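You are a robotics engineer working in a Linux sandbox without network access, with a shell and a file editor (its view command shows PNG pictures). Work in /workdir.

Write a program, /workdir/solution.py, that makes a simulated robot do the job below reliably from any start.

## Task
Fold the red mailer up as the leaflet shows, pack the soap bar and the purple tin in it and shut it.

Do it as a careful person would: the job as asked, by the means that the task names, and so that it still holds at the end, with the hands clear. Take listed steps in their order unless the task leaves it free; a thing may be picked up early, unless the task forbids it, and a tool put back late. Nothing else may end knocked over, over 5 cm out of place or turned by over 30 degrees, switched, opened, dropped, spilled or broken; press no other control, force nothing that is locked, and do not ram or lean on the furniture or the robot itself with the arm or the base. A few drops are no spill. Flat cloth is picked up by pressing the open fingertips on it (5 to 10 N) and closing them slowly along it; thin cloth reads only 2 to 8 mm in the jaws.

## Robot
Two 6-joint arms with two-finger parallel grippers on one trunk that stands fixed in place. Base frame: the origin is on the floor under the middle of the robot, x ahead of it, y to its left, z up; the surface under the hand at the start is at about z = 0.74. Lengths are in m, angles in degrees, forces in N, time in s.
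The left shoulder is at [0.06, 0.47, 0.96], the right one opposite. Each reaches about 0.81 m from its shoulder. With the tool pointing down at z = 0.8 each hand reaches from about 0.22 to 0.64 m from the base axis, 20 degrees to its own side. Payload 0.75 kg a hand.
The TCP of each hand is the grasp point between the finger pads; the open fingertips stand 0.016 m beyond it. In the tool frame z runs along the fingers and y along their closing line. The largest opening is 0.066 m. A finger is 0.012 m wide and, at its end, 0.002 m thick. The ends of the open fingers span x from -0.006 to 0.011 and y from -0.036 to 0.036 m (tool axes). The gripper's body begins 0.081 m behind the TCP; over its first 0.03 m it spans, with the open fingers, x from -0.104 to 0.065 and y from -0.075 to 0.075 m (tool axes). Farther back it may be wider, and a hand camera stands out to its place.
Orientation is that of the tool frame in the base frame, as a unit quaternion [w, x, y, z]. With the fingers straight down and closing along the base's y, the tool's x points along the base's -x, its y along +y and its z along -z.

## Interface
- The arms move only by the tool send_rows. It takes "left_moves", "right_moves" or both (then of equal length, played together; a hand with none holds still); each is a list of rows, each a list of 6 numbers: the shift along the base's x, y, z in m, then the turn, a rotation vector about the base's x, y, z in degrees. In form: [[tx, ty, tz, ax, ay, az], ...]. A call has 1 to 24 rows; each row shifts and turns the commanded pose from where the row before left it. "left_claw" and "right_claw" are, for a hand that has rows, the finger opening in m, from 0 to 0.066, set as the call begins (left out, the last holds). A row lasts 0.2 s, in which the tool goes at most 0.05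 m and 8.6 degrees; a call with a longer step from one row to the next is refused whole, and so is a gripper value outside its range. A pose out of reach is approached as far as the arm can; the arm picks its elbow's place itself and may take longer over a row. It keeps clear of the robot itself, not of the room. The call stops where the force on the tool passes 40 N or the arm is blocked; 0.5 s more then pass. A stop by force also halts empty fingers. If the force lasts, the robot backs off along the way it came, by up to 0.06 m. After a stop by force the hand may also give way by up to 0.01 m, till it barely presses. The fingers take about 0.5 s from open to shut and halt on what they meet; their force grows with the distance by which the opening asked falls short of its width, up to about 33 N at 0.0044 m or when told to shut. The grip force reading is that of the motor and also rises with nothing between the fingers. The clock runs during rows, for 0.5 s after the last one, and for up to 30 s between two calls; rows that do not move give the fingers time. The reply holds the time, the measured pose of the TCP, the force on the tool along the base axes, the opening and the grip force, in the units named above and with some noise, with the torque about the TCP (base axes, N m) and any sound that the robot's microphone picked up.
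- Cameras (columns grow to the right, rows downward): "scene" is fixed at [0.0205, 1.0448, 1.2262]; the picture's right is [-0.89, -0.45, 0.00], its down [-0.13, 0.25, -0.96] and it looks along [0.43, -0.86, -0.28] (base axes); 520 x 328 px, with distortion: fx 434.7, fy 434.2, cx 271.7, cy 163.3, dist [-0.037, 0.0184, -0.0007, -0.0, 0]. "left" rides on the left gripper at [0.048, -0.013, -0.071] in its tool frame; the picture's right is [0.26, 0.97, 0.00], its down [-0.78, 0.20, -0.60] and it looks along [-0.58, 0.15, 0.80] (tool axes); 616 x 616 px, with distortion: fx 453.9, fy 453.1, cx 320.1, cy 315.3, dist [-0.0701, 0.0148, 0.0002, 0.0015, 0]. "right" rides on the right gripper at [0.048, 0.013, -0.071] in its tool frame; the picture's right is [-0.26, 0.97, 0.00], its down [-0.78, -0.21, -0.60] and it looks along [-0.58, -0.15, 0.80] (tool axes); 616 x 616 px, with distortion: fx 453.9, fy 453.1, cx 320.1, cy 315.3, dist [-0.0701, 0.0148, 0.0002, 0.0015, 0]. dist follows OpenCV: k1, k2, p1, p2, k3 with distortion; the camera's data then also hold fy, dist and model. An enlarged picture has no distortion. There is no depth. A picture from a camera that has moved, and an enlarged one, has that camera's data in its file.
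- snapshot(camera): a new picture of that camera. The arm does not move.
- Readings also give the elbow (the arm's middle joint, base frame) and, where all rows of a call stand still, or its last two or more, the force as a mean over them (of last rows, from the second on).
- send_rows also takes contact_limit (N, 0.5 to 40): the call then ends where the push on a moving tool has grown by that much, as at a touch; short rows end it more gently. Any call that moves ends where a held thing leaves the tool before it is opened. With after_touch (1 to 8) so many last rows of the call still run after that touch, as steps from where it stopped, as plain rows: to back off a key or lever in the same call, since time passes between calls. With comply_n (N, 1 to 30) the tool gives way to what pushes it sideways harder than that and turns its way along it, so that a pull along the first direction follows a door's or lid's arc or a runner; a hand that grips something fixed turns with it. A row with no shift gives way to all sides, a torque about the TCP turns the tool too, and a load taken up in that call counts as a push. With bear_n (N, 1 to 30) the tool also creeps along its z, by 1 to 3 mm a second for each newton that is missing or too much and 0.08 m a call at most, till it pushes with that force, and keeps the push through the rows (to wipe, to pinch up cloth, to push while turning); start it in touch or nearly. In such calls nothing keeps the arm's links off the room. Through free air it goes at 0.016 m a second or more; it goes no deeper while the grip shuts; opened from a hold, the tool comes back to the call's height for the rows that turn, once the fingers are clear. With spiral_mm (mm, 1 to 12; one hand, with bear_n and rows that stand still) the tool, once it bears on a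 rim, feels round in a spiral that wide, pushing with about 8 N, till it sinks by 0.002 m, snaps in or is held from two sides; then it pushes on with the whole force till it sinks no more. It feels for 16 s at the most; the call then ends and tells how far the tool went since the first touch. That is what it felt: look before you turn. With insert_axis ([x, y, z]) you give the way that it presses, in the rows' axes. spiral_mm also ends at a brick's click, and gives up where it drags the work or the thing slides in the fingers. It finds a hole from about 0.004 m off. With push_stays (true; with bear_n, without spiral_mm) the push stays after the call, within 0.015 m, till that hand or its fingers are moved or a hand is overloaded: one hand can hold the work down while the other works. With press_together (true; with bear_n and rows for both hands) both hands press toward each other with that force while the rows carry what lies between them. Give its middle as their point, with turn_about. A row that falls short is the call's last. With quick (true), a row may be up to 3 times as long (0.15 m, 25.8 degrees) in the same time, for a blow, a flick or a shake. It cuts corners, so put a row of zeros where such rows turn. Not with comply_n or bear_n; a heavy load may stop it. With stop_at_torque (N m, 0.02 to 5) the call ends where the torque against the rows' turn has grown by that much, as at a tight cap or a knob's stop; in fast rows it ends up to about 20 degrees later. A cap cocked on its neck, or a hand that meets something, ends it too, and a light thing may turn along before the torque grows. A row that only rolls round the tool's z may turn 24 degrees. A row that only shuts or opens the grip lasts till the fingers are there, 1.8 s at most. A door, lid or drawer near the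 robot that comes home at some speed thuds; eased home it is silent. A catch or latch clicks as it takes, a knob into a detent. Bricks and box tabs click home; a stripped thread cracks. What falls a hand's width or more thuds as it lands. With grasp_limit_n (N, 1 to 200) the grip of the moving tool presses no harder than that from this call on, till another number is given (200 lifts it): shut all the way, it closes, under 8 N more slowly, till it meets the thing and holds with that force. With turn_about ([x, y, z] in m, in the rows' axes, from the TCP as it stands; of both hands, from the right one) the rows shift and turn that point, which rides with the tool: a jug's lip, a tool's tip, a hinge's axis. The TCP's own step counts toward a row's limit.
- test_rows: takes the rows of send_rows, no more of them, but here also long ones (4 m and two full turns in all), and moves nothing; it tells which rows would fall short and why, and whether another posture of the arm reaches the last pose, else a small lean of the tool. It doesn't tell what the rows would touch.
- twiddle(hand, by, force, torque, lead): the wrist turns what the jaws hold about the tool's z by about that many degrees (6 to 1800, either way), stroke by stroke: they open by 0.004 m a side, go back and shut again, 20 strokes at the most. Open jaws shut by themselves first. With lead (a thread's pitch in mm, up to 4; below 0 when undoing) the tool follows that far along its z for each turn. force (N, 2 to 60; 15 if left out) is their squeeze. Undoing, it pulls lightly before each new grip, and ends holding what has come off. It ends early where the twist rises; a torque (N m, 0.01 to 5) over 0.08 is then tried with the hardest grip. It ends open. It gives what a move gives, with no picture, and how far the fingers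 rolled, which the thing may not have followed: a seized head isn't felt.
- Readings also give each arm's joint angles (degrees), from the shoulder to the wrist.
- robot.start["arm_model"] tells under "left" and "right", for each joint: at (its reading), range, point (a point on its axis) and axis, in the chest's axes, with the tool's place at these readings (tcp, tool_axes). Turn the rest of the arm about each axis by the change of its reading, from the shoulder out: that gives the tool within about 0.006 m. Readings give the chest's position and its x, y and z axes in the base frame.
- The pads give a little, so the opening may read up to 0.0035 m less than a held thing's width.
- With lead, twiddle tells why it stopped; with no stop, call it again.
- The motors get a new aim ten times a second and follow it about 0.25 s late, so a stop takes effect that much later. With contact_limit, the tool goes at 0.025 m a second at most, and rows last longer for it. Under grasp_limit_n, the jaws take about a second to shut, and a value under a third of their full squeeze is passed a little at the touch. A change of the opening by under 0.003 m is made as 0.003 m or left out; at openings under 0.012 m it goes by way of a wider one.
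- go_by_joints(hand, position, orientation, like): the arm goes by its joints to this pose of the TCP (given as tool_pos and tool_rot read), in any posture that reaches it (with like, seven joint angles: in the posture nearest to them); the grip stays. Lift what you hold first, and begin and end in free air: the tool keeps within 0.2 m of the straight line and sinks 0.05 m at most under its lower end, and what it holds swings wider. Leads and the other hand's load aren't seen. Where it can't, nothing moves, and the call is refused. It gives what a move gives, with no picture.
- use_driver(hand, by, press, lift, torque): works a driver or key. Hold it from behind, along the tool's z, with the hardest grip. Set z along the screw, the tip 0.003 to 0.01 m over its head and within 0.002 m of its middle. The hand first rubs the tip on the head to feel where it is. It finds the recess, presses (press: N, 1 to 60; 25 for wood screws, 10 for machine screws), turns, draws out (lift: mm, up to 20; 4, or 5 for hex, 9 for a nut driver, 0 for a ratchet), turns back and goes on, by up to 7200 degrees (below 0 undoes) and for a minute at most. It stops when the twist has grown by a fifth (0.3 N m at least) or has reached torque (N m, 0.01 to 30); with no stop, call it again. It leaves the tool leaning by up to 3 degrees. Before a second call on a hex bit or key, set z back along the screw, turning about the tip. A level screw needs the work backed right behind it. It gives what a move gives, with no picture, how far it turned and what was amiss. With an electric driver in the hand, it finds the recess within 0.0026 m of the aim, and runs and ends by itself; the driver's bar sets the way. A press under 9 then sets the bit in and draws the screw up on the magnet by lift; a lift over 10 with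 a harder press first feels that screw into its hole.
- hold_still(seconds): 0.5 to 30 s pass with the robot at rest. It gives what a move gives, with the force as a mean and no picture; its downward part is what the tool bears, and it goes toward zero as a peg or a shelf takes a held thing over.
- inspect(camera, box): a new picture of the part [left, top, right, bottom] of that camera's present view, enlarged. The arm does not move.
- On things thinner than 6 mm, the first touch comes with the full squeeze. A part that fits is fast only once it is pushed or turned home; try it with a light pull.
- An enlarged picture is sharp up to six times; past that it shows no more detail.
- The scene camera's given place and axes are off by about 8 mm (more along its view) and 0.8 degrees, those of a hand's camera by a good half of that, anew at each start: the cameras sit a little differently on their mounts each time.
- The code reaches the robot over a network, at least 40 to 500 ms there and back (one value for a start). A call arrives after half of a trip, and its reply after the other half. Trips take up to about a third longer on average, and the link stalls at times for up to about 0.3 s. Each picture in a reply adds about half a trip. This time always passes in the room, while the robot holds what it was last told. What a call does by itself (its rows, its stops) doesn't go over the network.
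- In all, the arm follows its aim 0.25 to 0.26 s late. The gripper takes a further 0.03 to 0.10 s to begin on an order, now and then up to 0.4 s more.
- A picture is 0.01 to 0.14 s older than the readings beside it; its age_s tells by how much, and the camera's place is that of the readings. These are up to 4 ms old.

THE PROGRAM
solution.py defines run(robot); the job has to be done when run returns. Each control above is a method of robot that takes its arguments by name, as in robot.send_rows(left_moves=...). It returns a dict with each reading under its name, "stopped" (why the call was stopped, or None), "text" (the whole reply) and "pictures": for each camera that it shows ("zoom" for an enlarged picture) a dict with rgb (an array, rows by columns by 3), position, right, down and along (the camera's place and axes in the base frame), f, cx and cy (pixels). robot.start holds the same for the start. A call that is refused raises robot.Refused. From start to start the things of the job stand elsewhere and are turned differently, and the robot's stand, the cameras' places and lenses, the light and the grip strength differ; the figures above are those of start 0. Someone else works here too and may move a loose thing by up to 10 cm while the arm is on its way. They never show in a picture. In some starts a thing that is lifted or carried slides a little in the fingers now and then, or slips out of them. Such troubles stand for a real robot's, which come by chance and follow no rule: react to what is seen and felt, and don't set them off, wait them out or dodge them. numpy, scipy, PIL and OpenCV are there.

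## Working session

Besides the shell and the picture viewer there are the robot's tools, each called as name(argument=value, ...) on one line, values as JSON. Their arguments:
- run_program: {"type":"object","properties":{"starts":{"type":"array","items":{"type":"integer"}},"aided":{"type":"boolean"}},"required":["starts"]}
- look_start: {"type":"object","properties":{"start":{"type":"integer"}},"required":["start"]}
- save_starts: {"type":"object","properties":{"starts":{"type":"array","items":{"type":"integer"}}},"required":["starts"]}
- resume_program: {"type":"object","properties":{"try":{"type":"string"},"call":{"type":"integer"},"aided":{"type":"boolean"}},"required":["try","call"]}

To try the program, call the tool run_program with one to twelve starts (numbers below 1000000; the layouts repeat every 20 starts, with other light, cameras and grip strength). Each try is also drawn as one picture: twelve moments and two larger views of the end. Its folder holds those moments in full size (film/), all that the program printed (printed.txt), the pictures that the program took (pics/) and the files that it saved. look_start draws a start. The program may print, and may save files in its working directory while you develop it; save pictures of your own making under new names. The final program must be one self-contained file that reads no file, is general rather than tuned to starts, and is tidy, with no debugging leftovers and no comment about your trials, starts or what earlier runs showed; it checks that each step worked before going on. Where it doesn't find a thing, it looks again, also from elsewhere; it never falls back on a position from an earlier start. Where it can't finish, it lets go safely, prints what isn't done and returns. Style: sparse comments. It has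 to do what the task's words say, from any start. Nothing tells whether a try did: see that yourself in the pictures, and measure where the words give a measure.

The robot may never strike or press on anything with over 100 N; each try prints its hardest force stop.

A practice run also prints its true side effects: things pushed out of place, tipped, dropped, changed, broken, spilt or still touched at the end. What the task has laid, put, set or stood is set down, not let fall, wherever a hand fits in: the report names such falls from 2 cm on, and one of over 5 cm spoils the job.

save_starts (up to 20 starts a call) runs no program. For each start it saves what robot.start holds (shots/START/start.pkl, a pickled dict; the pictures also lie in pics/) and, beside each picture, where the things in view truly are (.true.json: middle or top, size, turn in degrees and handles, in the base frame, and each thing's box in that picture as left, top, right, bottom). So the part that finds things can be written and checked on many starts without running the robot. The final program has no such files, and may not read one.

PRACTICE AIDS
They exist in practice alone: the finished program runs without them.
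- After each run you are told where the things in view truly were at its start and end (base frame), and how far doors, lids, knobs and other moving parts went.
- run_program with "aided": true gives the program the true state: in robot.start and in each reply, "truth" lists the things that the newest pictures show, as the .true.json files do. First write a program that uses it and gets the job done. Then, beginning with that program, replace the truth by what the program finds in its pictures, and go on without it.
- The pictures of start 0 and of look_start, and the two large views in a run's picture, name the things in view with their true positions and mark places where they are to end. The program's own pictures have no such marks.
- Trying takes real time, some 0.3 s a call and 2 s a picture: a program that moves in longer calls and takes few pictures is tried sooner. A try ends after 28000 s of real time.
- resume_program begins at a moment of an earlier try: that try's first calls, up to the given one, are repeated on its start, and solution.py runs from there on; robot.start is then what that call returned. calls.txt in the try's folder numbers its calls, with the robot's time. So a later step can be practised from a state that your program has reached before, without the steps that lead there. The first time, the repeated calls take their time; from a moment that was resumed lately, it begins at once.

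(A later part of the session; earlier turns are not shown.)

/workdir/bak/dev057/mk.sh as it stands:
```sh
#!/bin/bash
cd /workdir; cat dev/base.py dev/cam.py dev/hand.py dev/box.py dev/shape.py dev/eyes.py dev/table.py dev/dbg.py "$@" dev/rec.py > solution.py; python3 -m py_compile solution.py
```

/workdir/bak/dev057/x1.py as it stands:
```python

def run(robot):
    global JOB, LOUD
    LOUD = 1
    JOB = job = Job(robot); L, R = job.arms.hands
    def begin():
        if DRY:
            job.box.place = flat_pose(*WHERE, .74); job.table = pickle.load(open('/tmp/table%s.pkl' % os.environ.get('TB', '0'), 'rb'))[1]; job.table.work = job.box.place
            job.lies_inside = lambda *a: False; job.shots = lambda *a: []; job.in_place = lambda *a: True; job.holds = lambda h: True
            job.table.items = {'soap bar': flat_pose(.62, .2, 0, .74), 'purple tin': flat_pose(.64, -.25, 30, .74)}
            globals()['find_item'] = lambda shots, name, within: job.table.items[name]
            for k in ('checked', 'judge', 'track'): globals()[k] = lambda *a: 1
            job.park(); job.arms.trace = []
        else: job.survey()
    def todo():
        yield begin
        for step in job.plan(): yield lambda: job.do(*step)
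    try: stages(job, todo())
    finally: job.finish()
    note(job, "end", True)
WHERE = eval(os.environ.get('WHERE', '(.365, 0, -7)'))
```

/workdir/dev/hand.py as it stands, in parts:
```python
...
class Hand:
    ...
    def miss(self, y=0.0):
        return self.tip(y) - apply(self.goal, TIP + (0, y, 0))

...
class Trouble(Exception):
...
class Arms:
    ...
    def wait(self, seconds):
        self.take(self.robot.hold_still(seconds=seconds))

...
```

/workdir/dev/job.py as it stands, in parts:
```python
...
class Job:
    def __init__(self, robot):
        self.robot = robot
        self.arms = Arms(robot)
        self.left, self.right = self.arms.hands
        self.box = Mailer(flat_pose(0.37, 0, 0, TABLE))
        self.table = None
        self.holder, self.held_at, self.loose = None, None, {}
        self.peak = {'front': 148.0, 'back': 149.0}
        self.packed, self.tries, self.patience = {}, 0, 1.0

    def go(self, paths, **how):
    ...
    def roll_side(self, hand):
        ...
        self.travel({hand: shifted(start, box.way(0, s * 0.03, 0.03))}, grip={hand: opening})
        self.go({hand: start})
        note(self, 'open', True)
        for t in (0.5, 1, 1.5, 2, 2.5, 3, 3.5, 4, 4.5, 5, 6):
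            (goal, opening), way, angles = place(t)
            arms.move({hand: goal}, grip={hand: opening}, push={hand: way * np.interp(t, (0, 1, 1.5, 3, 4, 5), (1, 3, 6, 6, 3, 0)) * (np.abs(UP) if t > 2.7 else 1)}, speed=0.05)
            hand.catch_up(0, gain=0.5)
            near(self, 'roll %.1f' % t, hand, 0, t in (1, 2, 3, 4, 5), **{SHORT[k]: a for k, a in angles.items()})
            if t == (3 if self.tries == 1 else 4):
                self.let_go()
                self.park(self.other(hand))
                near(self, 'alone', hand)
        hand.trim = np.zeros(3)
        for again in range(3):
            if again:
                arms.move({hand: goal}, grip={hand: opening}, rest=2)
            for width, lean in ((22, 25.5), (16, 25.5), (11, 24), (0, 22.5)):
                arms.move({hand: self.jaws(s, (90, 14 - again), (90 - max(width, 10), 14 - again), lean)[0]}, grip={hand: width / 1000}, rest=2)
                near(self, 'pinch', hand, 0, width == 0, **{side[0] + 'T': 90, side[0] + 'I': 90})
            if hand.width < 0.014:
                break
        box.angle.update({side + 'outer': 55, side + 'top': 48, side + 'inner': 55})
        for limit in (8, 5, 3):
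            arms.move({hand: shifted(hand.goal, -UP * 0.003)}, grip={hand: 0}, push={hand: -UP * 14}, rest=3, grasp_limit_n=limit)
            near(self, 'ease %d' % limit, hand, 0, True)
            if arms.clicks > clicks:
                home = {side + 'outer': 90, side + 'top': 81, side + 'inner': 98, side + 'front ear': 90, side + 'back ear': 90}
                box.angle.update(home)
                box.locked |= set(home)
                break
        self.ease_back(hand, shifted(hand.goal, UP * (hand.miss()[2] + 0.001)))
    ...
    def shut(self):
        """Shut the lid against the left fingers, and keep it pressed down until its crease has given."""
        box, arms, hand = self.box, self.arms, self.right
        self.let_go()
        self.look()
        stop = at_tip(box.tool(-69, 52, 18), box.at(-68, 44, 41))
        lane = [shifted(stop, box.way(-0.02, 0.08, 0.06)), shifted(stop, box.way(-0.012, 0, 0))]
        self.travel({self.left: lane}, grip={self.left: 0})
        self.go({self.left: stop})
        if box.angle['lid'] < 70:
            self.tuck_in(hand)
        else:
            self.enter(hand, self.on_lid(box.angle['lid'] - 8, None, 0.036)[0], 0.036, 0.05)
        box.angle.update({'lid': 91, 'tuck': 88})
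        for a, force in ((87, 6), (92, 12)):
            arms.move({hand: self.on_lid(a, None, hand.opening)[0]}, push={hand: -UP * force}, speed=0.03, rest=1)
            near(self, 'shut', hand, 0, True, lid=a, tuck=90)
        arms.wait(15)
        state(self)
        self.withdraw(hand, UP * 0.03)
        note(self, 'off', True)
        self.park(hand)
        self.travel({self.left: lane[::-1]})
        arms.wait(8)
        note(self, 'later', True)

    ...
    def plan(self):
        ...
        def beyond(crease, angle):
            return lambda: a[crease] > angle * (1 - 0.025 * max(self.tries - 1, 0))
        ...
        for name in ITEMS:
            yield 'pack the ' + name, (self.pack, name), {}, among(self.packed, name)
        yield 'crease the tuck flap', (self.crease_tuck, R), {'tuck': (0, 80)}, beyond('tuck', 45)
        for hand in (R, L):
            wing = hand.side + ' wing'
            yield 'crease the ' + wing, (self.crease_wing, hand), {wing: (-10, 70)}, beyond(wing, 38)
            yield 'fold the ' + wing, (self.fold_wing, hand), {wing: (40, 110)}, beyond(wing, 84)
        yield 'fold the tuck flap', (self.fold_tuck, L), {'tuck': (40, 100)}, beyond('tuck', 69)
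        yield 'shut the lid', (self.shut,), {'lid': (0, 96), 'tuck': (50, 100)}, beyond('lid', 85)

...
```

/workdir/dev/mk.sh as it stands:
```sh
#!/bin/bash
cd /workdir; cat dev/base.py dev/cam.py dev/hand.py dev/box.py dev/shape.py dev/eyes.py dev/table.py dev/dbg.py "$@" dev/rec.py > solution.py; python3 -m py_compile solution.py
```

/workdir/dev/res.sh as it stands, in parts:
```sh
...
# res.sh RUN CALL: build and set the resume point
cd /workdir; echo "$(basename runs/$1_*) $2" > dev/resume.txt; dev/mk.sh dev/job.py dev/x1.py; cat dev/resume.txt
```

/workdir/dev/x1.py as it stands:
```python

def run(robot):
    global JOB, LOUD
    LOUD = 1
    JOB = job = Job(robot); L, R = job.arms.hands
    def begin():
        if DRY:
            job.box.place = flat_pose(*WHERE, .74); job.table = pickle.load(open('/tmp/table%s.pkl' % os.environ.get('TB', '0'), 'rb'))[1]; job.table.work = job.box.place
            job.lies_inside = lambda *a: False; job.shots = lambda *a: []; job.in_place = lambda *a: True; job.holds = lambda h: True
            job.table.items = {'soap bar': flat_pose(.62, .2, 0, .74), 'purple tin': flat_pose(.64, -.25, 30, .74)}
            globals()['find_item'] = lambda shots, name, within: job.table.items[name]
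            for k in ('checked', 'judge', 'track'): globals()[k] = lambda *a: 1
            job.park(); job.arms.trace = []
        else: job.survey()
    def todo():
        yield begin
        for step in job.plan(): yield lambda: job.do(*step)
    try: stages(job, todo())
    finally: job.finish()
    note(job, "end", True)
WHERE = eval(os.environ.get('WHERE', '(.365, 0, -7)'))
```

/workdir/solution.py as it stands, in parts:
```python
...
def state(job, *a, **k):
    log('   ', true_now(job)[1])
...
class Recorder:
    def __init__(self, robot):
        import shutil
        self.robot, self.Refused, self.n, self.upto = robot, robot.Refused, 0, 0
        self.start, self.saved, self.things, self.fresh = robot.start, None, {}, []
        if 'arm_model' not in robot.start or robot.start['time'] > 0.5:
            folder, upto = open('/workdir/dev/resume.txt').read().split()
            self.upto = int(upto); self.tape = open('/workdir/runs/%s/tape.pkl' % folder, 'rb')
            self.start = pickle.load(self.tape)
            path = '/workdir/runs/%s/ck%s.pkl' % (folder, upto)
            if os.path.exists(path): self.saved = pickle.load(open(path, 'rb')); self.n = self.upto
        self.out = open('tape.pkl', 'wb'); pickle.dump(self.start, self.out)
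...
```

```bash
cd /workdir && cut -c1-150 runs/059_start49/log.txt | tail -n +14
```

```text
498: roll 5.0 r (-0.6 -76.9 25.4) e(0 -0 1) F(-0 -2 4) w29 box (2 -1) 0.7 rI=52  
499: roll 6.0 r (-1.0 -77.7 10.4) e(-0 -2 -3) F(-2 -2 0) w30 box (4 -4) -0.3 tilt 4 rI=58  
499: TROUBLE sabotage
505: LOOK 0.79 (0.329 -0.017) -1.9 err (-0 0) 0.0 rFe=94/89 rBe=94/89 rO=89/52 rT=0/57 rI=23/30
507: glance 0.83 (0.328 -0.017) -1.9 err (-0 -1) 0.2 
508: go | l (-27 85 45) e(-0 0 1) F(1 1 1) w29.9   
511: clamp | l (-27 85 43) e(-0 0 -1) F(-1 0 6) w8.7 box (-0 -1) 0.1 lI=100  
512: glance 0.83 (0.328 -0.017) -1.9 err (-0 -0) -0.1 
513: go | l (-1 93 43) e(-2 -1 -1) F(-5 4 9) w8.7   
514: LOOK 0.87 (0.347 -0.011) -6.8 err (0 -1) 0.4 rFe=94/89 rBe=94/89 rO=89/52 rT=0/57 rI=23/30
514: STEP lock the right wall 1
520: glance 0.80 (0.347 -0.012) -6.8 err (1 -1) -0.1 
521: go | l (-10 23 12) e(-1 1 -1) F(-2 3 2) w0.0   
526: glance 0.82 (0.347 -0.012) -6.8 err (1 -0) -0.0 
528: go | r (-3 -155 37) e(-2 -2 1) F(-1 -1 1) w36.8   
531: open | l (-12 24 5) e(-3 1 -0) F(-4 5 26) w0.0 | r (1 -152 36) e(2 1 0) F(1 1 -2) w36.8 box (1 -1) -0.0 lI=99  
532: roll 0.5 r (-0.7 -122.9 48.9) e(0 0 0) F(-1 -2 3) w43 box (1 -1) -0.0   
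533: roll 1.0 r (-0.7 -90.2 55.2) e(0 1 1) F(-0 -3 -2) w40 box (1 -1) -0.0 rO=76  
534: roll 1.5 r (-2.9 -87.3 50.0) e(-2 -1 -2) F(-0 -1 -2) w39 box (1 -1) -0.0 rO=78  
535: roll 2.0 r (-1.3 -84.1 47.3) e(-0 -2 -2) F(-1 -2 -2) w36 box (1 -1) 0.1 rO=83 rT=64 rI=31  
536: roll 2.5 r (-0.5 -82.8 45.6) e(1 -2 -1) F(-1 -1 -1) w33 box (1 -1) 0.1 rO=86 rT=72 rI=34  
537: roll 3.0 r (-0.1 -81.5 42.7) e(1 -1 -0) F(-0 -2 -1) w26 box (1 -1) 0.1 rO=88 rT=86 rI=40  
538: roll 3.5 r (-0.1 -78.8 41.9) e(1 0 2) F(1 -2 -1) w26 box (1 -1) 0.3 rO=90 rT=87  
539: roll 4.0 r (-0.3 -77.8 36.7) e(1 -0 1) F(-2 -4 3) w26 box (1 -1) 0.3 rT=97 rI=43  
543: alone r (-0.3 -76.5 36.4) e(1 1 0) F(-0 -3 3) w26 box (1 1) 0.3 rO=88  
544: roll 4.5 r (-0.6 -75.4 32.1) e(0 2 2) F(-2 -3 2) w30 box (1 1) 0.3 rI=46  
545: roll 5.0 r (0.0 -74.4 26.7) e(1 2 2) F(-1 -1 3) w30 box (1 1) 0.3 rT=98 rI=50  
546: roll 6.0 r (-0.9 -75.1 13.7) e(0 0 0) F(-1 -3 3) w30 box (1 -1) -0.0 rI=57  
547: pinch r (1.3 -78.0 15.4) e(2 1 1) F(-1 -2 2) w24 box (3 -1) 0.4 rT=92 rI=70  
549: pinch r (-1.4 -81.6 13.2) e(-0 0 -1) F(2 2 -0) w16 box (3 3) 0.4 rO=90 rT=70 rI=109  
550: pinch r (-2.4 -84.7 10.8) e(-1 -0 -3) F(1 4 -2) w11 box (2 -0) 1.0   
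551: pinch r (-2.2 -84.6 12.1) e(-1 0 -2) F(-1 -0 0) w8 box (3 0) 0.4 rT=73 rI=107  
552: ease 8 r (-2.5 -85.2 6.9) e(-2 -0 -4) F(1 4 13) w9 box (4 -1) 0.2 F=89 B=89 rT=80 rI=100 ['heard: click, click'] 
554: open r (0.4 -82.9 9.0) e(1 2 1) F(-0 -0 -2) w25 box (6 1) 0.2 rI=98  
555: off | r (-18 -86 76) e(1 -1 -2) F(1 3 -2) w24.9 box (6 1) 0.0   
558: LOOK 0.81 (0.353 -0.012) -6.7 err (0 1) -0.2 rO=90
558: ==== ck 17 lock the right wall t=1133 cpu=3
558: end box (0 1) -0.2   
```

```bash
cd /workdir && python3 - <<'E'
import sys; sys.path.insert(0,'dev'); from ed import *
p='dev/job.py'
sub(p,"""        box.angle.update({side + 'outer': 55, side + 'top': 48, side + 'inner': 55})
        for limit""","        for limit")
sub(p,"""            if t == (3 if self.tries == 1 else 4):
""","""            if t == (3 if self.tries == 1 else 4):
                box.angle.update({side + 'outer': 54, side + 'top': 56, side + 'inner': 36})
""")
E
cat > dev/x7.py <<'E'
_near = near; _once = []
def near(job, tag, *a, **k):
    _near(job, tag, *a, **k)
    if tag in ('guide 48', 'upright') and tag not in _once:
        _once.append(tag); raise Trouble('sabotage')
_best = Job.best_grasp; _n = []
def _b(self, *a):
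    _n.append(1)
    return None if len(_n) <= 2 else _best(self, *a)
Job.best_grasp = _b
_track = track
def track(box, shots, loose):
    share = _track(box, shots, loose)
    if JOB.stage == 'crease the tuck flap' and 'low' not in _once:
        _once.append('low'); return 0.4
    return share
E
dev/mk.sh dev/job.py dev/x1.py dev/x7.py; grep -h "LOOK.*lid=" runs/057_*/log.txt | cut -c1-150
```

```text
677: LOOK 0.83 (0.366 -0.003) -7.3 err (-1 0) -0.4 lid=-2 tuck=79
714: LOOK 0.82 (0.362 -0.011) -11.0 err (1 -1) -0.7 lid=89/91 tuck=87/88
725: LOOK 0.83 (0.379 0.024) -10.6 err (-2 0) -0.3 lid=-2 tuck=80
762: LOOK 0.85 (0.374 0.018) -14.7 err (-1 -0) -0.2 lid=88/91 tuck=86/88
699: LOOK 0.84 (0.362 0.039) -12.4 err (-1 -1) -0.1 lid=-3/-1 tuck=80/78
734: LOOK 0.86 (0.355 0.037) -15.6 err (1 -1) -0.9 lid=89/92 tuck=86/88
712: LOOK 0.77 (0.367 -0.014) -7.1 err (-1 1) -0.1 lid=-3 tuck=79 lW=95/90
744: LOOK 0.79 (0.366 -0.018) -10.3 err (1 -0) 0.1 lid=89/91 tuck=86/88 lW=95/90
777: LOOK 0.85 (0.369 -0.002) -8.0 err (-1 1) 0.0 lid=-3 tuck=79/78
808: LOOK 0.78 (0.362 -0.006) -11.4 err (-0 -1) -0.5 lid=89/91 tuck=87
727: LOOK 0.85 (0.364 -0.001) -8.1 err (-1 -0) -0.2 lid=-3 tuck=81
759: LOOK 0.84 (0.360 -0.007) -10.5 err (1 -1) 0.2 lid=89/91 tuck=90
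713: LOOK 0.85 (0.359 -0.003) -7.5 err (-2 -1) -0.1 lid=-3 tuck=78
745: LOOK 0.83 (0.359 -0.008) -10.1 err (0 -2) -0.5 lid=89/91 tuck=87/88
760: LOOK 0.83 (0.359 0.046) -14.1 err (-1 -1) 0.5 lid=-3/-1 tuck=79
794: LOOK 0.86 (0.355 0.041) -20.3 err (1 -2) -0.3 lid=90/91 tuck=80/88
893: LOOK 0.85 (0.370 -0.000) -9.5 err (-2 -0) 0.5 lid=-1 tuck=78
927: LOOK 0.82 (0.364 -0.004) -14.8 err (-0 -0) -0.2 lid=89/92 tuck=86/88
785: LOOK 0.82 (0.362 -0.002) -8.1 err (-1 -0) -0.4 lid=-3/-1 tuck=80/78
818: LOOK 0.80 (0.359 -0.006) -11.9 err (-0 -1) -0.5 lid=89/91 tuck=87
862: LOOK 0.86 (0.346 -0.014) -6.6 err (-0 1) -0.4 lid=-2 tuck=81/79
897: LOOK 0.75 (0.339 -0.019) -10.9 err (1 1) -0.0 lid=85/92 tuck=98/88
```

resume_program(try="057_start49", call=482, aided=true)

```text
start 49: the program ran to its end; ended at 1679 s after 331 calls; force stops 0; side effects: none; picture: runs/060_start49/film.png
truly, at the start (base frame, m): red mailer middle [0.305, -0.104, 0.741], turned -104.0 degrees; soap bar middle [0.49, 0.1, 0.749], turned 6.0 degrees; red mailer inside top [0.309, -0.105, 0.743], turned -104.0 degrees; purple tin middle [0.442, -0.364, 0.749], turned -94.0 degrees; red mailer right back ear middle [0.357, -0.229, 0.741], turned to 0.0 degrees (shut 90.0, open 0.0); red mailer right lid wing middle [0.439, -0.237, 0.741], turned to 0.0 degrees (shut 90.0, open 0.0); red mailer right wall top middle [0.27, -0.247, 0.741], turned to 0.0 degrees (shut 90.0, open 0.0); red mailer right outer wall middle [0.277, -0.217, 0.741], turned to -0.0 degrees (shut 90.0, open 0.0); red mailer right inner wall middle [0.263, -0.276, 0.741], turned to 0.0 degrees (shut 90.0, open 0.0); red mailer back wall middle [0.384, -0.124, 0.741], turned to -0.0 degrees (shut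 90.0, open 0.0); red mailer lid middle [0.462, -0.143, 0.741], turned to -0.0 degrees (shut 90.0, open 0.0); red mailer left front ear middle [0.253, 0.02, 0.741], turned to -0.0 degrees (shut 90.0, open 0.0); red mailer left outer wall middle [0.333, 0.008, 0.741], turned to -0.0 degrees (shut 90.0, open 0.0); red mailer right front ear middle [0.201, -0.19, 0.741], turned to -0.0 degrees (shut 90.0, open 0.0); red mailer left wall top middle [0.34, 0.038, 0.741], turned to 0.0 degrees (shut 90.0, open 0.0); red mailer left inner wall middle [0.347, 0.068, 0.741], turned to 0.0 degrees (shut 90.0, open 0.0)
truly, at the end (base frame, m): red mailer middle [0.337, -0.02, 0.741], turned -100.0 degrees; red mailer right wall top middle [0.323, -0.104, 0.797], turned to 80.6 degrees (shut 90.0, open 0.0); red mailer right outer wall middle [0.322, -0.107, 0.769], turned to 89.6 degrees (shut 90.0, open 0.0); red mailer right lid wing middle [0.323, -0.095, 0.78], turned to 91.8 degrees (shut 90.0, open 0.0); red mailer right inner wall middle [0.323, -0.1, 0.771], turned to 98.6 degrees (shut 90.0, open 0.0); red mailer left wall top middle [0.351, 0.064, 0.797], turned to 80.1 degrees (shut 90.0, open 0.0); red mailer left outer wall middle [0.352, 0.068, 0.769], turned to 89.6 degrees (shut 90.0, open 0.0); red mailer left lid wing middle [0.348, 0.056, 0.78], turned to 92.7 degrees (shut 90.0, open 0.0); red mailer left inner wall middle [0.351, 0.061, 0.771], turned to 99.0 degrees (shut 90.0, open 0.0); red mailer lid middle [0.337, -0.02, 0.8], turned to 85.2 degrees (shut 90.0, open 0.0); red mailer back wall middle [0.39, -0.029, 0.769], turned to 91.3 degrees (shut 90.0, open 0.0); red mailer tuck flap middle [0.286, -0.011, 0.779], turned to 94.1 degrees (shut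 90.0, open 0.0); red mailer front wall middle [0.283, -0.01, 0.769], turned to 89.3 degrees (shut 90.0, open 0.0); pink salt slab middle [0.37, -0.536, 0.753], turned -94.0 degrees; orange salt slab middle [0.28, -0.534, 0.753], turned -94.0 degrees; red salt slab middle [0.465, -0.536, 0.753], turned -86.0 degrees
truly, parts that move: red mailer right back ear turns from 90 (shut) to 0 (open) degrees: 0 at the start, 0 to 93.4 on the way, 89.5 at the end; red mailer right lid wing turns from 90 (shut) to 0 (open) degrees: 0 at the start, -0.7 to 154.1 on the way, 91.8 at the end; red mailer right wall top turns from 90 (shut) to 0 (open) degrees: 0 at the start, 0 to 98.2 on the way, 80.6 at the end; red mailer right outer wall turns from 90 (shut) to 0 (open) degrees: -0 at the start, -0 to 90.6 on the way, 89.6 at the end; red mailer right inner wall turns from 90 (shut) to 0 (open) degrees: 0 at the start, 0 to 108.8 on the way, 98.6 at the end; red mailer back wall turns from 90 (shut) to 0 (open) degrees: -0 at the start, -0 to 91.4 on the way, 91.3 at the end; red mailer lid turns from 90 (shut) to 0 (open) degrees: -0 at the start, -5.2 to 85.2 on the way, 85.2 at the end; red mailer left front ear turns from 90 (shut) to 0 (open) degrees: -0 at the start, -0 to 89.7 on the way, 89.5 at the end
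```

```bash
cd /workdir && grep -E "LOOK|STEP|TROUBLE|draw|on it|item|inside|grasp|guide|upright|shut|later|aside|Trace|Error" runs/060_start49/log.txt | cut -c1-170
```

```text
482: STEP lock the right wall 
514: LOOK 0.79 (0.355 -0.012) -6.3 err (1 1) 0.4 rO=90
514: STEP pack the soap bar 
514: draw soap bar (-0.060 0.000 0.000) 0.349777658330191 11
517: on it | l (224 200 20) e(-1 -0 0) F(-3 3 14) w0.0 box (1 1) 0.4   
518: drawn | l (165 191 20) e(1 -2 1) F(7 -3 3) w0.0 box (1 1) 0.3   
523: LOOK 0.79 (0.356 -0.012) -6.3 err (0 1) 0.4 
523: STEP pack the soap bar 1
525: inside soap bar None
529: grasp 6 (np.float64(0.8655786478541329), 0.0, <<run_path>.Hand object at 0x7fec3b5faf90>, 1, 17, 0)
534: item soap bar was (0.538 0.159 0.740) 0 seen (0.539 0.159 0.740) 1 true (0.540 0.160 0.740) 1
539: item soap bar was (0.539 0.159 0.740) 1 seen (0.538 0.159 0.740) 1 true (0.540 0.160 0.740) 1
556: inside soap bar ('(0.1 28.0)', np.float64(-0.4871561364944475))
559: LOOK 0.79 (0.356 -0.012) -6.3 err (0 1) 0.4 
559: STEP pack the purple tin 
559: grasp 10 (np.float64(0.7055329414295487), 0.175, <<run_path>.Hand object at 0x7fec3af69f90>, -1, 17, -7)
565: item purple tin was (0.447 -0.362 0.740) 87 seen (0.448 -0.363 0.740) 87 true (0.450 -0.363 0.740) 86
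568: item purple tin was (0.448 -0.363 0.740) 87 seen (0.448 -0.363 0.740) 86 true (0.450 -0.363 0.740) 86
586: inside purple tin ('(1.3 -28.2)', np.float64(-0.5141914782060659))
589: LOOK 0.81 (0.356 -0.011) -6.3 err (1 0) 0.4 
589: STEP crease the tuck flap 
614: LOOK 0.40 (0.358 -0.007) -5.5 err (-1 -3) 0.1 tuck=56
628: LOOK 0.82 (0.358 -0.009) -5.7 err (-2 0) -0.2 tuck=56
628: STEP crease the right wing 
652: LOOK 0.78 (0.356 -0.007) -6.4 err (0 -2) 0.7 rW=48
652: STEP fold the right wing 
670: LOOK 0.73 (0.357 -0.006) -5.6 err (1 -1) 0.2 rW=94/92
670: STEP crease the left wing 
698: LOOK 0.75 (0.356 -0.010) -5.5 err (0 2) -0.1 lW=48
698: STEP fold the left wing 
719: LOOK 0.70 (0.357 -0.011) -6.0 err (-0 1) -0.3 lW=95/93
719: STEP fold the tuck flap 
737: LOOK 0.76 (0.357 -0.012) -6.2 err (-1 2) -0.1 tuck=81
737: STEP shut the lid 
742: LOOK 0.85 (0.357 -0.010) -6.4 err (-1 1) 0.5 lid=-2 tuck=82
759: guide 47 r (-25.0 9.8 119.5) e(1 2 6) F(3 4 1) w47 box (-13 -4) -5.4 lid=35 tuck=98  
760: guide 48 r (-24.5 10.0 112.4) e(-1 2 4) F(2 5 2) w43 box (-14 -4) -5.5 lid=37 tuck=113  
760: TROUBLE sabotage
767: LOOK 0.85 (0.329 -0.012) -11.2 err (-0 0) 0.3 lid=14/16 tuck=82/79
779: LOOK 0.85 (0.348 -0.012) -7.4 err (-1 -2) 0.1 
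779: STEP shut the lid 1
784: LOOK 0.81 (0.347 -0.014) -6.9 err (-0 0) -0.1 lid=14/16 tuck=81
801: guide 47 r (-28.2 9.6 114.8) e(2 2 4) F(2 5 0) w47 box (-9 -3) -3.4 tuck=91  
802: guide 48 r (-28.3 9.6 108.1) e(-0 2 3) F(0 4 1) w42 box (-10 -3) -3.9 lid=44 tuck=106  
803: guide 50 r (-26.5 8.9 103.4) e(-1 1 4) F(1 4 1) w36 box (-7 -3) -3.7 lid=46 tuck=118  
804: guide 62 r (-34.1 7.7 78.9) e(-1 -0 -4) F(0 2 3) w36 box (-4 -5) -3.4 lid=66  
805: guide 73 r (-36.1 6.5 66.2) e(1 -1 -0) F(-2 -3 13) w37 box (-3 -5) -3.0 lid=75 tuck=115  
806: upright r (-23.2 7.0 65.7) e(1 -1 -3) F(-2 -2 2) w38 box (-3 -5) -3.0 F=89 lid=85 tuck=94  
806: TROUBLE sabotage
813: LOOK 0.92 (0.345 -0.019) -9.5 err (-1 -0) -0.2 lid=83/85 tuck=98/94
813: ==== ck 26 shut the lid t=1677 cpu=18
```

```bash
cd /workdir && grep -h -A1 -E " shut r" runs/05[67]_*/log.txt | grep -v "^--" | grep -v "^[0-9]*:    " | awk 'NR%2==0' | cut -c1-130
```

```text
674: shut r (-18.4 6.9 59.1) e(5 -1 4) F(-1 -7 27) w36 box (-2 -9) -5.8   
747: shut r (-22.0 6.9 57.3) e(2 -1 2) F(-3 -8 21) w38 box (-2 -6) -3.3   
790: shut r (-24.3 7.1 57.1) e(1 -1 4) F(-2 -8 23) w36 box (0 2) -0.1   
823: shut r (-23.8 7.8 56.9) e(1 -0 4) F(-2 -7 25) w36 box (-0 1) 0.1   
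806: shut r (-19.2 4.9 55.2) e(4 -3 -1) F(-2 -5 17) w36 box (-1 -5) -4.1 lid=91 tuck=88  
876: shut r (-23.2 5.8 57.7) e(1 -2 3) F(-2 -8 24) w37 box (-6 -7) -3.6   
918: shut r (-25.2 7.1 57.5) e(-0 -1 4) F(-3 -8 20) w38 box (-1 1) -0.3   
784: shut r (-20.5 6.2 57.7) e(3 -2 3) F(-3 -8 22) w36 box (-3 -7) -7.1   
722: shut r (-19.1 6.4 58.8) e(4 -2 3) F(-3 -7 28) w35 box (-3 -8) -4.2   
765: shut r (-24.1 7.7 58.5) e(1 -0 5) F(-3 -8 27) w37 box (-2 2) -0.0   
754: shut r (-20.2 7.0 59.1) e(3 -1 4) F(-2 -7 25) w36 box (-6 -7) -4.4   
712: shut r (-20.0 5.6 56.2) e(4 -2 1) F(-2 -8 24) w36 box (-3 -5) -3.5   
736: shut r (-20.8 8.1 58.3) e(3 0 3) F(-3 -5 20) w38 box (-1 -5) -4.3   
838: shut r (-23.6 6.4 55.5) e(1 -2 1) F(-3 -5 24) w36 box (-11 -7) -5.0   
786: shut r (-19.9 6.0 58.1) e(4 -2 3) F(-2 -6 25) w36 box (-3 -10) -5.4   
828: shut r (-24.6 8.6 58.1) e(1 1 5) F(-4 -11 21) w37 box (1 2) -0.4   
701: shut r (-37.4 7.8 58.5) e(5 -0 3) F(-2 -7 25) w38 box (-1 -7) -4.3   
749: shut r (-39.0 6.0 58.1) e(3 -2 2) F(-0 -7 22) w36 box (-5 -8) -3.8   
721: shut r (-40.7 7.1 58.0) e(2 -1 3) F(-2 -8 22) w36 box (-6 -5) -3.5   
731: shut r (-38.7 6.9 59.1) e(4 -1 4) F(-3 -8 28) w36 box (-0 -4) -3.3   
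795: shut r (-40.6 7.8 58.3) e(2 -0 3) F(-3 -5 24) w38 box (-6 -5) -3.5   
746: shut r (-39.8 6.0 57.3) e(3 -2 2) F(-4 -9 21) w38 box (-3 -8) -2.6   
732: shut r (-39.3 7.1 57.8) e(3 -1 3) F(-2 -6 23) w38 box (1 -7) -2.7   
781: shut r (-38.4 6.0 56.9) e(4 -2 2) F(-0 -6 24) w36 box (-1 -6) -6.1   
914: shut r (-40.6 6.2 56.8) e(2 -2 2) F(-4 -8 25) w38 box (-6 -5) -5.5   
805: shut r (-39.3 5.5 55.4) e(3 -2 1) F(-2 -7 19) w36 box (-2 -5) -4.7   
884: shut r (-40.0 7.9 57.9) e(2 -0 3) F(-3 -8 26) w36 box (-7 -5) -4.5   
```

```bash
cd /workdir && python3 - <<'E'
import sys; sys.path.insert(0,'dev'); from ed import *
p='dev/job.py'
sub(p,"""        arms.wait(15)
        state(self)
""","""        arms.wait(15)
        self.lid_home = hand.miss()[2] < 0.009
        state(self)
""")
sub(p,"""'tuck': (50, 100)}, beyond('lid', 85)""","""'tuck': (50, 100)}, lambda: self.lid_home and a['lid'] > 85.5 - self.tries""")
sub(p,"        self.packed, self.tries, self.patience = {}, 0, 1.0\n","        self.packed, self.lid_home = {}, False\n        self.tries, self.patience = 0, 1.0\n")
E
sed -i 's/^    JOB = job = Job(robot); L, R = job.arms.hands/    JOB = job = Job(robot); L, R = job.arms.hands/' dev/x1.py
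cat > dev/final.py <<'E'
import re, ast, sys
D = '/workdir/dev/'
src = ''.join(open(D + f + '.py').read() for f in 'base cam hand box shape eyes table job main'.split())
HOOK = re.compile(r'\s*(note|near|log|show|state|keep|checked|judge)\(|\s*self\.(expect|stage) =')
out = [l for l in src.split('\n') if not HOOK.match(l)]
src = '\n'.join(out)
src = re.sub(r'\n{4,}', '\n\n\n', src)
open(sys.argv[1] if len(sys.argv) > 1 else '/workdir/solution.py', 'w').write(src)
ast.parse(src)
E
python3 dev/final.py /tmp/final.py; wc /tmp/final.py; python3 -m pyflakes /tmp/final.py 2>&1 | head; cat dev/base.py dev/cam.py; sed -n 1,60p dev/hand.py; sed -n 130,290p dev/shape.py
```

```text
  1985  12552 100332 /tmp/final.py
python3.13: No module named pyflakes
import re

import numpy as np
import cv2
from scipy import ndimage
from scipy.spatial.transform import Rotation as Rot

SIDES = ('left', 'right')
UP = np.array([0.0, 0.0, 1.0])


def unit(v):
    v = np.asarray(v, float)
    return v / np.linalg.norm(v)


def rot(axis, deg):
    return from_rotvec(unit(axis) * np.radians(deg))


def rotvec(R):
    return Rot.from_matrix(R).as_rotvec()


def from_rotvec(v):
    return cv2.Rodrigues(np.array(v, float))[0]


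def pose(R=None, p=(0, 0, 0)):
    T = np.eye(4)
    if R is not None:
        T[:3, :3] = R
    T[:3, 3] = p
    return T


def inv(T):
    return pose(T[:3, :3].T, -T[:3, :3].T @ T[:3, 3])


def apply(T, pts):
    return np.asarray(pts, float) @ T[:3, :3].T + T[:3, 3]


def about(point, axis, deg):
    R = rot(axis, deg)
    return pose(R, np.asarray(point, float) - R @ np.asarray(point, float))


def flat_pose(x, y, yaw, z=0.0):
    return pose(rot((0, 0, 1), yaw), (x, y, z))


def yaw_of(T):
    return np.degrees(np.arctan2(T[1, 0], T[0, 0]))


def wrap(deg):
    return (deg + 180.0) % 360.0 - 180.0


def aim(along, look):
    """Tool axes with z along `along` and the camera looking toward `look`."""
    z = unit(along)
    x = -np.asarray(look, float)
    x = unit(x - z * (x @ z))
    return np.column_stack([x, np.cross(z, x), z])


def heading(deg):
    return np.array([np.cos(np.radians(deg)), np.sin(np.radians(deg)), 0.0])


def leaning(toward, tilt):
    return heading(toward) * np.sin(np.radians(tilt)) - np.array([0, 0, np.cos(np.radians(tilt))])


def read_pose(reply, side):
    w, x, y, z = reply[side + '_tool_rot']
    return pose(Rot.from_quat([x, y, z, w]).as_matrix(), reply[side + '_tool_pos'])


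class Chain:
    def __init__(self, start, side):
        m = start['arm_model'][side]
        keep = [i for i, a in enumerate(m['axis']) if np.linalg.norm(a) > 0.5]
        self.keep = keep
        chest = pose(np.array(start['chest axes']).T, start['chest position'])
        self.at = np.array(m['at'])[keep]
        self.range = np.array(m['range'])[keep]
        self.point = apply(chest, np.array(m['point'])[keep])
        self.axis = np.array([unit(chest[:3, :3] @ m['axis'][i]) for i in keep])
        self.home = chest @ pose(Rot.from_matrix(np.array(m['tool_axes']).T).as_matrix(), m['tcp'])

    def frames(self, q):
        T = np.eye(4)
        pts, axes = [], []
        for p, a, d in zip(self.point, self.axis, np.asarray(q) - self.at):
            pts.append(apply(T, p))
            axes.append(T[:3, :3] @ a)
            T = T @ about(p, a, d)
        return T @ self.home, np.array(pts), np.array(axes)

    def jacobian(self, q):
        T, pts, axes = self.frames(q)
        return T, np.vstack([np.cross(axes, T[:3, 3] - pts).T, axes.T])

    def solve(self, goal, q):
        q = np.array(q, float)
        for _ in range(60):
            T, J = self.jacobian(q)
            e = np.r_[goal[:3, 3] - T[:3, 3], rotvec(goal[:3, :3] @ T[:3, :3].T)]
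            if np.abs(e).max() < 1e-4:
                break
            d = J.T @ np.linalg.solve(J @ J.T + 1e-5 * np.eye(6), e)
            q = np.clip(q + np.degrees(d) * min(1, 0.3 / np.abs(d).max()), *self.range.T)
        return q, np.abs(e).max()


class View:
    def __init__(self, pic):
        self.rgb = pic['rgb']
        self.K = np.array([[pic['f'], 0, pic['cx']], [0, pic.get('fy', pic['f']), pic['cy']], [0, 0, 1.0]])
        self.dist = np.zeros(5) if pic.get('dist') is None else np.array(pic['dist'], float)
        axes = np.column_stack([pic['right'], pic['down'], pic['along']])
        self.read = pose(Rot.from_matrix(axes).as_matrix(), pic['position'])
        self.T = self.read.copy()

    def pixels(self, local):
        z = np.maximum(local[..., 2], 1e-3)
        x, y = np.clip(local[..., 0] / z, -1.3, 1.3), np.clip(local[..., 1] / z, -1.3, 1.3)
        k1, k2, p1, p2, k3 = self.dist
        r2 = x * x + y * y
        g = 1 + r2 * (k1 + r2 * (k2 + r2 * k3))
        u = x * g + 2 * p1 * x * y + p2 * (r2 + 2 * x * x)
        v = y * g + p1 * (r2 + 2 * y * y) + 2 * p2 * x * y
        return np.stack([u * self.K[0, 0] + self.K[0, 2], v * self.K[1, 1] + self.K[1, 2]], -1)

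    def project(self, pts, T=None):
        return self.pixels(apply(inv(self.T if T is None else T), pts))

    def rays(self, px):
        n = cv2.undistortPoints(np.asarray(px, float).reshape(-1, 1, 2), self.K, self.dist).reshape(-1, 2)
        return np.column_stack([n, np.ones(len(n))])

    def on_level(self, px, z):
        d = self.rays(px) @ self.T[:3, :3].T
        return self.T[:3, 3] + d * ((z - self.T[2, 3]) / np.minimum(d[:, 2], -1e-3))[:, None]

    def from_above(self, img, frame, span, step, z):
        gx, gy = np.meshgrid(np.arange(span[0], span[1] - step / 2, step), np.arange(span[2], span[3] - step / 2, step))
        px = self.project(apply(frame, np.stack([gx, gy, np.full_like(gx, z)], -1))).astype(np.float32)
        return cv2.remap(img, px[..., 0], px[..., 1], cv2.INTER_LINEAR)


PLAY = np.radians([0.16, 0.5, 0.45, 0.2, 0.25, 0.18])
STIFFNESS = np.array([170.0, 270.0, 450.0, 70.0, 280.0, 50.0])
TIP = np.array([0.0025, 0.0, 0.016])
OPEN = 0.066
# The gripper's rail, bracket, camera and wrist, as spans in mm along the tool's axes.
BODY = [((-37, 33), (-75, 75), (-100, -72)), ((-110, -30), (-22, 22), (-137, -90)),
        ((33, 65), (-28, 28), (-95, -68)), ((-33, 33), (-33, 33), (-240, -100))]


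def lattice(spans, step):
    return np.stack(np.meshgrid(*[np.linspace(a, b, int((b - a) / step) + 2) for a, b in spans]), -1).reshape(-1, 3) / 1000


def finger_hulls(opening, margin):
    for s in (1, -1):
        yield np.array([(x + np.sign(x) * margin, s * (opening * 500 + y + m), z)
                        for xs, ys, z in (((-4, 9), (0, 2.5), 16.5 + margin), ((-19, 23), (4, 23), -30), ((-25, 28), (6, 27), -60))
                        for x in xs for y, m in zip(ys, (-margin, margin))]) / 1000


def blend(A, B, t):
    return pose(from_rotvec(rotvec(B[:3, :3] @ A[:3, :3].T) * t) @ A[:3, :3], A[:3, 3] + (B[:3, 3] - A[:3, 3]) * t)


def gap(A, B):
    return np.r_[B[:3, 3] - A[:3, 3], rotvec(B[:3, :3] @ A[:3, :3].T)]


def shifted(T, d):
    return pose(T[:3, :3], T[:3, 3] + d)


def at_tip(R, p, y=0.0):
    """Pose of the TCP that puts the fingertip lying `y` along the closing line at `p`."""
    return pose(R, np.asarray(p, float) - R @ (TIP + (0, y, 0)))


class Hand:
    """One arm: its calibration, and the command that makes its soft joints reach a wanted pose."""

    def __init__(self, start, side):
        self.side = side
        self.sign = 1 if side == 'left' else -1
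        self.chain = Chain(start, side)
        self.offset, self.mount = np.zeros(6), np.eye(4)
        # What the joints fall short by: a fixed shift, joint biases, droop under the arm's weight, and play.
        self.sag = np.r_[np.zeros(12), np.radians([0, 2.3, 0.3, 2, 1.5, 0]), np.ones(6)]
        self.sag_cov = np.diag(np.r_[np.zeros(6), np.radians([0.3] * 6 + [0, 0.7, 0.7, 1.5, 1.5, 0]), [0.3] * 6] ** 2)
        self.opening, self.strength = start[side + '_width'], 1.0
        self.take(start)
        self.resume()

    def take(self, reply):
        s = self.side
        self.read = read_pose(reply, s)
        self.q = self.chain.solve(self.read, np.array(reply[s + '_joint angles'])[self.chain.keep])[0]
        self.force = np.array(reply.get(s + '_mean force', reply[s + '_contact_force']))
        self.width = reply[s + '_width']
        step = ((facing[0] * facing).sum(2) < 0.8) & (depth * far > far + 0.006)
        backed = (red[1] | red[2] & step[2]) & ~S.slot[ids]
        keep = red[0] & (np.abs(depth[0] - 1) * far < 0.008) & (step[1] | ~red[1] | S.slot[ids])
        ids, p, px = ids[keep], p[keep], px[keep]
        along = self.project(p + run[keep] * 0.001) - px
        way = along[:, ::-1] * (1, -1) / np.linalg.norm(along, axis=1)[:, None]
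        return ids, px, way * np.sign(((self.project(p + nudge[keep]) - px) * way).sum(1))[:, None], backed[keep]

    def edges(self, px, way, backed, reach):
        """Along each way, the nearest clear end of the red or step in it: how far off it is, and whether there is one."""
        steps = np.arange(-reach - 3, reach + 3.1, 0.5)
        line = px[:, None] + way[:, None] * steps[:, None]
        f, red = self.sample(self.redness, line), self.sample(self.is_red.astype(np.float32), line) > 0.5
        inner, outer, drop = f[:, :-12], np.minimum(f[:, 12:], f[:, 9:-3]), f[:, 4:-8] - f[:, 8:-4]
        good = (inner > 25) & (outer < 0.5 * inner) & (drop > 0.2 * inner) & red[:, :-12]
        rise = np.abs(f[:, 12:] - inner) / (f[:, 12:] + inner + 20)
        drop[backed] = np.abs(drop[backed])
        good[backed] |= (red[:, :-12] & red[:, 12:] & (rise > 0.12) & (drop > 0.45 * np.abs(f[:, 12:] - inner)))[backed]
        good &= self.sample(self.open, line)[:, 12:] > 0.99
        good[:, 1:-1] &= (drop[:, 1:-1] >= drop[:, :-2]) & (drop[:, 1:-1] >= drop[:, 2:])
        good[:, [0, -1]] = False
        k = np.where(good, np.abs(steps[6:-6]), 1e3).argmin(1).clip(1, drop.shape[1] - 2)
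        i = np.arange(len(k))
        a, b, c = drop[i, k - 1], drop[i, k], drop[i, k + 1]
        off = steps[6:-6][k] + 0.25 * np.clip((a - c) / np.minimum(a - 2 * b + c, -1e-6), -1, 1)
        return off, good[i, k]


def moved(T, d):
    return pose(from_rotvec(d[3:]) @ T[:3, :3], T[:3, 3] + d[:3])


def carried_by(hinge):
    """Which panels turn with a crease."""
    def rides(panel):
        return panel == hinge or panel != 'floor' and rides(HINGES[panel][0])
    return np.array([rides(panel) for panel in PANELS])


def search(box, pictures, radius, turn):
    """Put the mailer where it covers most red, within `radius` and `turn` of where it was."""
    points = apply(inv(box.place), placed(box.frames(), *SHAPE.inside))

    def scores(places, votes):
        c, s = np.cos(places[:, 2:]), np.sin(places[:, 2:])
        world = np.stack([places[:, :1] + c * points[:, 0] - s * points[:, 1], places[:, 1:2] + s * points[:, 0] + c * points[:, 1],
                          np.broadcast_to(points[:, 2] + box.place[2, 3], (len(places), len(points)))], -1)
        return sum(pic.sample(vote, pic.project(world)).sum(1) for pic, vote in zip(pictures, votes))

    def around(place, reach, step, swing, notch):
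        line, turns = np.arange(-reach, reach + 1e-6, step), np.radians(np.arange(-swing, swing + 1e-6, notch))
        return place + np.stack(np.meshgrid(line, line, turns), -1).reshape(-1, 3)
    votes = [cv2.blur(pic.vote, (9, 9)) for pic in pictures]
    places = around((*box.place[:2, 3], np.radians(yaw_of(box.place))), radius, 0.025, turn, 15)
    score = np.concatenate([scores(part, votes) for part in np.array_split(places, len(places) // 500 + 1)])
    best = []
    for place in places[np.argsort(-score)[:8]]:
        for step in (0.012, 0.006, 0.003):
            near = around(place, 2 * step, step, 1000 * step, 500 * step)
            score = scores(near, votes)
            place = near[score.argmax()]
        best.append((score.max(), *place))
    _, x, y, yaw = max(best)
    box.place = flat_pose(x, y, np.degrees(yaw), box.place[2, 3])


def refine(box, pictures, reaches, place=0.0, angles=None, camera=(0.001, 0.2), only=None):
    """Fit the rims to the edges of the red. The sizes say how far place, creases and cameras may be off.

    Returns what the edges tell about these unknowns, and the share and number of the rim points that were found.
    """
    angles = angles or {}
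    spread = np.r_[np.array([1, 1, 10]) * max(place, 1e-7), np.radians(list(angles.values())),
                   np.tile(np.repeat([camera[0], np.radians(camera[1])], 3), len(pictures))]
    total, first = np.zeros(len(spread)), 3 + len(angles)
    for reach in reaches:
        frames, rows, offs, weights, tried = box.frames(), [], [], [], 0
        for k, pic in enumerate(pictures):
            ids, px, way, backed = pic.rims(frames, only)
            if len(ids) < 5:
                continue
            off, found = pic.edges(px, way, backed, reach)
            tried += (found | ~backed).sum()
            ids, px, way, off = ids[found], px[found], way[found], off[found]
            p = placed(frames, SHAPE.panel[ids], SHAPE.point[ids])
            slope = np.stack([((pic.project(p + d) - px) * way).sum(1) for d in np.eye(3) * 1e-4], 1) / 1e-4
            J = np.zeros((len(ids), len(spread)))
            J[:, :2], J[:, 2] = slope[:, :2], np.cross(p - box.place[:3, 3], slope)[:, 2]
            for j, name in enumerate(angles):
                point, axis = box.crease(name)
                J[:, 3 + j] = np.cross(p - point, slope) @ axis * carried_by(name)[SHAPE.panel[ids]]
            J[:, first + 6 * k:first + 6 * k + 6] = -np.c_[slope, np.cross(p - pic.T[:3, 3], slope)]
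            rows.append(J), offs.append(off), weights.append(1 / (2 + (np.linalg.norm(slope, axis=1) * 0.0006) ** 2))
        if not rows:
            return np.zeros((len(spread),) * 2), 0.0, 0
        J, off, weight = np.vstack(rows), np.concatenate(offs), np.concatenate(weights)
        step = np.zeros(len(spread))
        for scale in np.array([0.6, 0.4, 0.25, 0.25]) * reach:
            w = weight / (1 + ((off - J @ step) / max(scale, 0.8)) ** 2) ** 2
            told = J.T @ (J * w[:, None])
            step = np.linalg.solve(told + np.diag(spread ** -2), J.T @ (w * off) - total / spread ** 2)
        total += step
        box.place = moved(box.place, np.r_[step[:2], 0, 0, 0, step[2]])
        for name, d in zip(angles, step[3:]):
            box.angle[name] += np.degrees(d)
        for pic, d in zip(pictures, step[first:].reshape(-1, 6)):
            pic.T = moved(pic.T, d)
    count = (np.abs(off - J @ step) < 1.5).sum()
    return told, count / max(tried, 1), count


def agreement(box, pictures, only):
    """Square millimetres of red that the mailer's outline covers, with a reward for each rim point on an edge."""
    frames, total = box.frames(), 0
    for pic in pictures:
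        outline = np.zeros(pic.vote.shape, np.uint8)
        for T, corners in zip(frames, SHAPE.corners):
            cv2.fillConvexPoly(outline, np.round(pic.project(apply(T, corners)) * 16).astype(np.int32), 1, shift=4)
        scale = np.linalg.norm(pic.T[:3, 3] - box.place[:3, 3]) * 1000 / pic.K[0, 0]
        total += cv2.sumElems(pic.vote * outline)[0] * scale ** 2
        ids, px, way, backed = pic.rims(frames, only)
        if len(ids):
            off, found = pic.edges(px, way, backed, 4)
            total += 30 * (found * (1.3 - (off / 5) ** 2) - np.where(backed, 0.2, 0.3)).sum()
    return total


def scan(box, pictures, name, low, high):
    """Set a crease to the angle between `low` and `high` that suits the pictures best."""
    only, angles, scores = carried_by(name)[SHAPE.panel], np.r_[np.arange(low, high + 1, 4.0), np.clip(box.angle[name], low, high)], []
    for box.angle[name] in angles:
        scores.append(agreement(box, pictures, only))
    box.angle[name] = angles[np.argmax(scores)]


def track(box, pictures, loose):
    """Bring the model up to date; `loose` gives the range of each crease that may have moved far. Returns how well it fits."""
    loose = {name: span for name, span in loose.items() if name not in box.locked}
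    sure = ~np.any([carried_by(name) for name in loose] + [np.zeros(len(PANELS), bool)], 0)[SHAPE.panel]
    place, angles, eyes, fits = box.place, dict(box.angle), [pic.T for pic in pictures], []
    for radius, turn in ((0, 0), (0.05, 30), (0.125, 60)):
        box.place = place
        box.angle.update(angles)
        for pic, eye in zip(pictures, eyes):
            pic.T = eye
        if radius:
            search(box, pictures, radius, turn)
        refine(box, pictures, (30, 20, 12, 8, 5), place=0.01, only=sure)
        for name, (low, high) in loose.items():
            scan(box, pictures, name, low, high)
        give = {name: 8 if name in loose else 3 for name, angle in box.angle.items() if name in loose or abs(angle) > 3 and name not in box.locked}
        fits.append((refine(box, pictures, (10, 7, 5, 4, 3), place=0.003, angles=give)[1], box.place, dict(box.angle)))
        if fits[-1][0] > 0.55:
            break
    share, box.place, angles = max(fits, key=lambda fit: fit[0])
    box.angle.update(angles)
    return share
```

```bash
cd /workdir && cat > dev/unused.py <<'E'
import ast, sys, builtins, re
src = open(sys.argv[1]).read(); tree = ast.parse(src)
loads = {n.id for n in ast.walk(tree) if isinstance(n, ast.Name) and isinstance(n.ctx, ast.Load)}
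attrs = {n.attr for n in ast.walk(tree) if isinstance(n, ast.Attribute) and isinstance(n.ctx, ast.Load)}
stores = {n.id for n in ast.walk(tree) if isinstance(n, ast.Name) and isinstance(n.ctx, ast.Store)}
defs = {n.name for n in ast.walk(tree) if isinstance(n, (ast.FunctionDef, ast.ClassDef))}
args = {n.arg for n in ast.walk(tree) if isinstance(n, ast.arg)}
imps = {(a.asname or a.name) for n in ast.walk(tree) if isinstance(n, (ast.Import, ast.ImportFrom)) for a in n.names}
exc = {n.name for n in ast.walk(tree) if isinstance(n, ast.ExceptHandler)}
print('undefined', loads - stores - defs - args - imps - exc - set(dir(builtins)))
print('unused defs', {d for d in defs | imps if d not in loads | attrs and not d.startswith('__')})
print('unused attrs', {n.attr for n in ast.walk(tree) if isinstance(n, ast.Attribute) and isinstance(n.ctx, ast.Store)} - attrs)
print('unused globals', {t.id for n in tree.body if isinstance(n, ast.Assign) for x in n.targets for t in ast.walk(x) if isinstance(t, ast.Name)} - loads)
for f in ast.walk(tree):
    if isinstance(f, ast.FunctionDef):
        l = {n.id for n in ast.walk(f) if isinstance(n, ast.Name) and isinstance(n.ctx, ast.Load)}
        s = {n.id for n in ast.walk(f) if isinstance(n, ast.Name) and isinstance(n.ctx, ast.Store)} | {a.arg for a in f.args.args}
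        u = s - l - {'_', 'self'}
        if u: print(f.name, f.lineno, u)
print('long lines', sum(len(l) > 140 for l in src.split('\n')), max(len(l) for l in src.split('\n')))
E
python3 dev/unused.py /tmp/final.py; awk 'length>140 {print NR": "length}' /tmp/final.py | wc -l; grep -n "#" /tmp/final.py
```

```text
undefined set()
unused defs set()
unused attrs set()
unused globals set()
long lines 22 177
22
160:# The gripper's rail, bracket, camera and wrist, as spans in mm along the tool's axes.
201:        # What the joints fall short by: a fixed shift, joint biases, droop under the arm's weight, and play.
401:# Mailer, in mm on the flat blank: u toward the lid, v to the left, origin in the middle of the floor.
912:# Around the mailer: where fingertips press on the table, and where the hands pass low over it.
1039:# Views of the flat blank for the left hand (mirrored for the right): fingertip, lean toward, tilt, look toward.
1046:# Spots on the blank, clear of its creases and slots, where a fingertip can slide it.
1339:            # The fingertips creep on the card, so they go a little farther than it should.
1578:            # Bearing low and rising keeps the wall from leaning in, which would jam the ear on the floor.
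1661:        # Angles of the three creases, how far out the upper finger bears, and where the lower one is.
```

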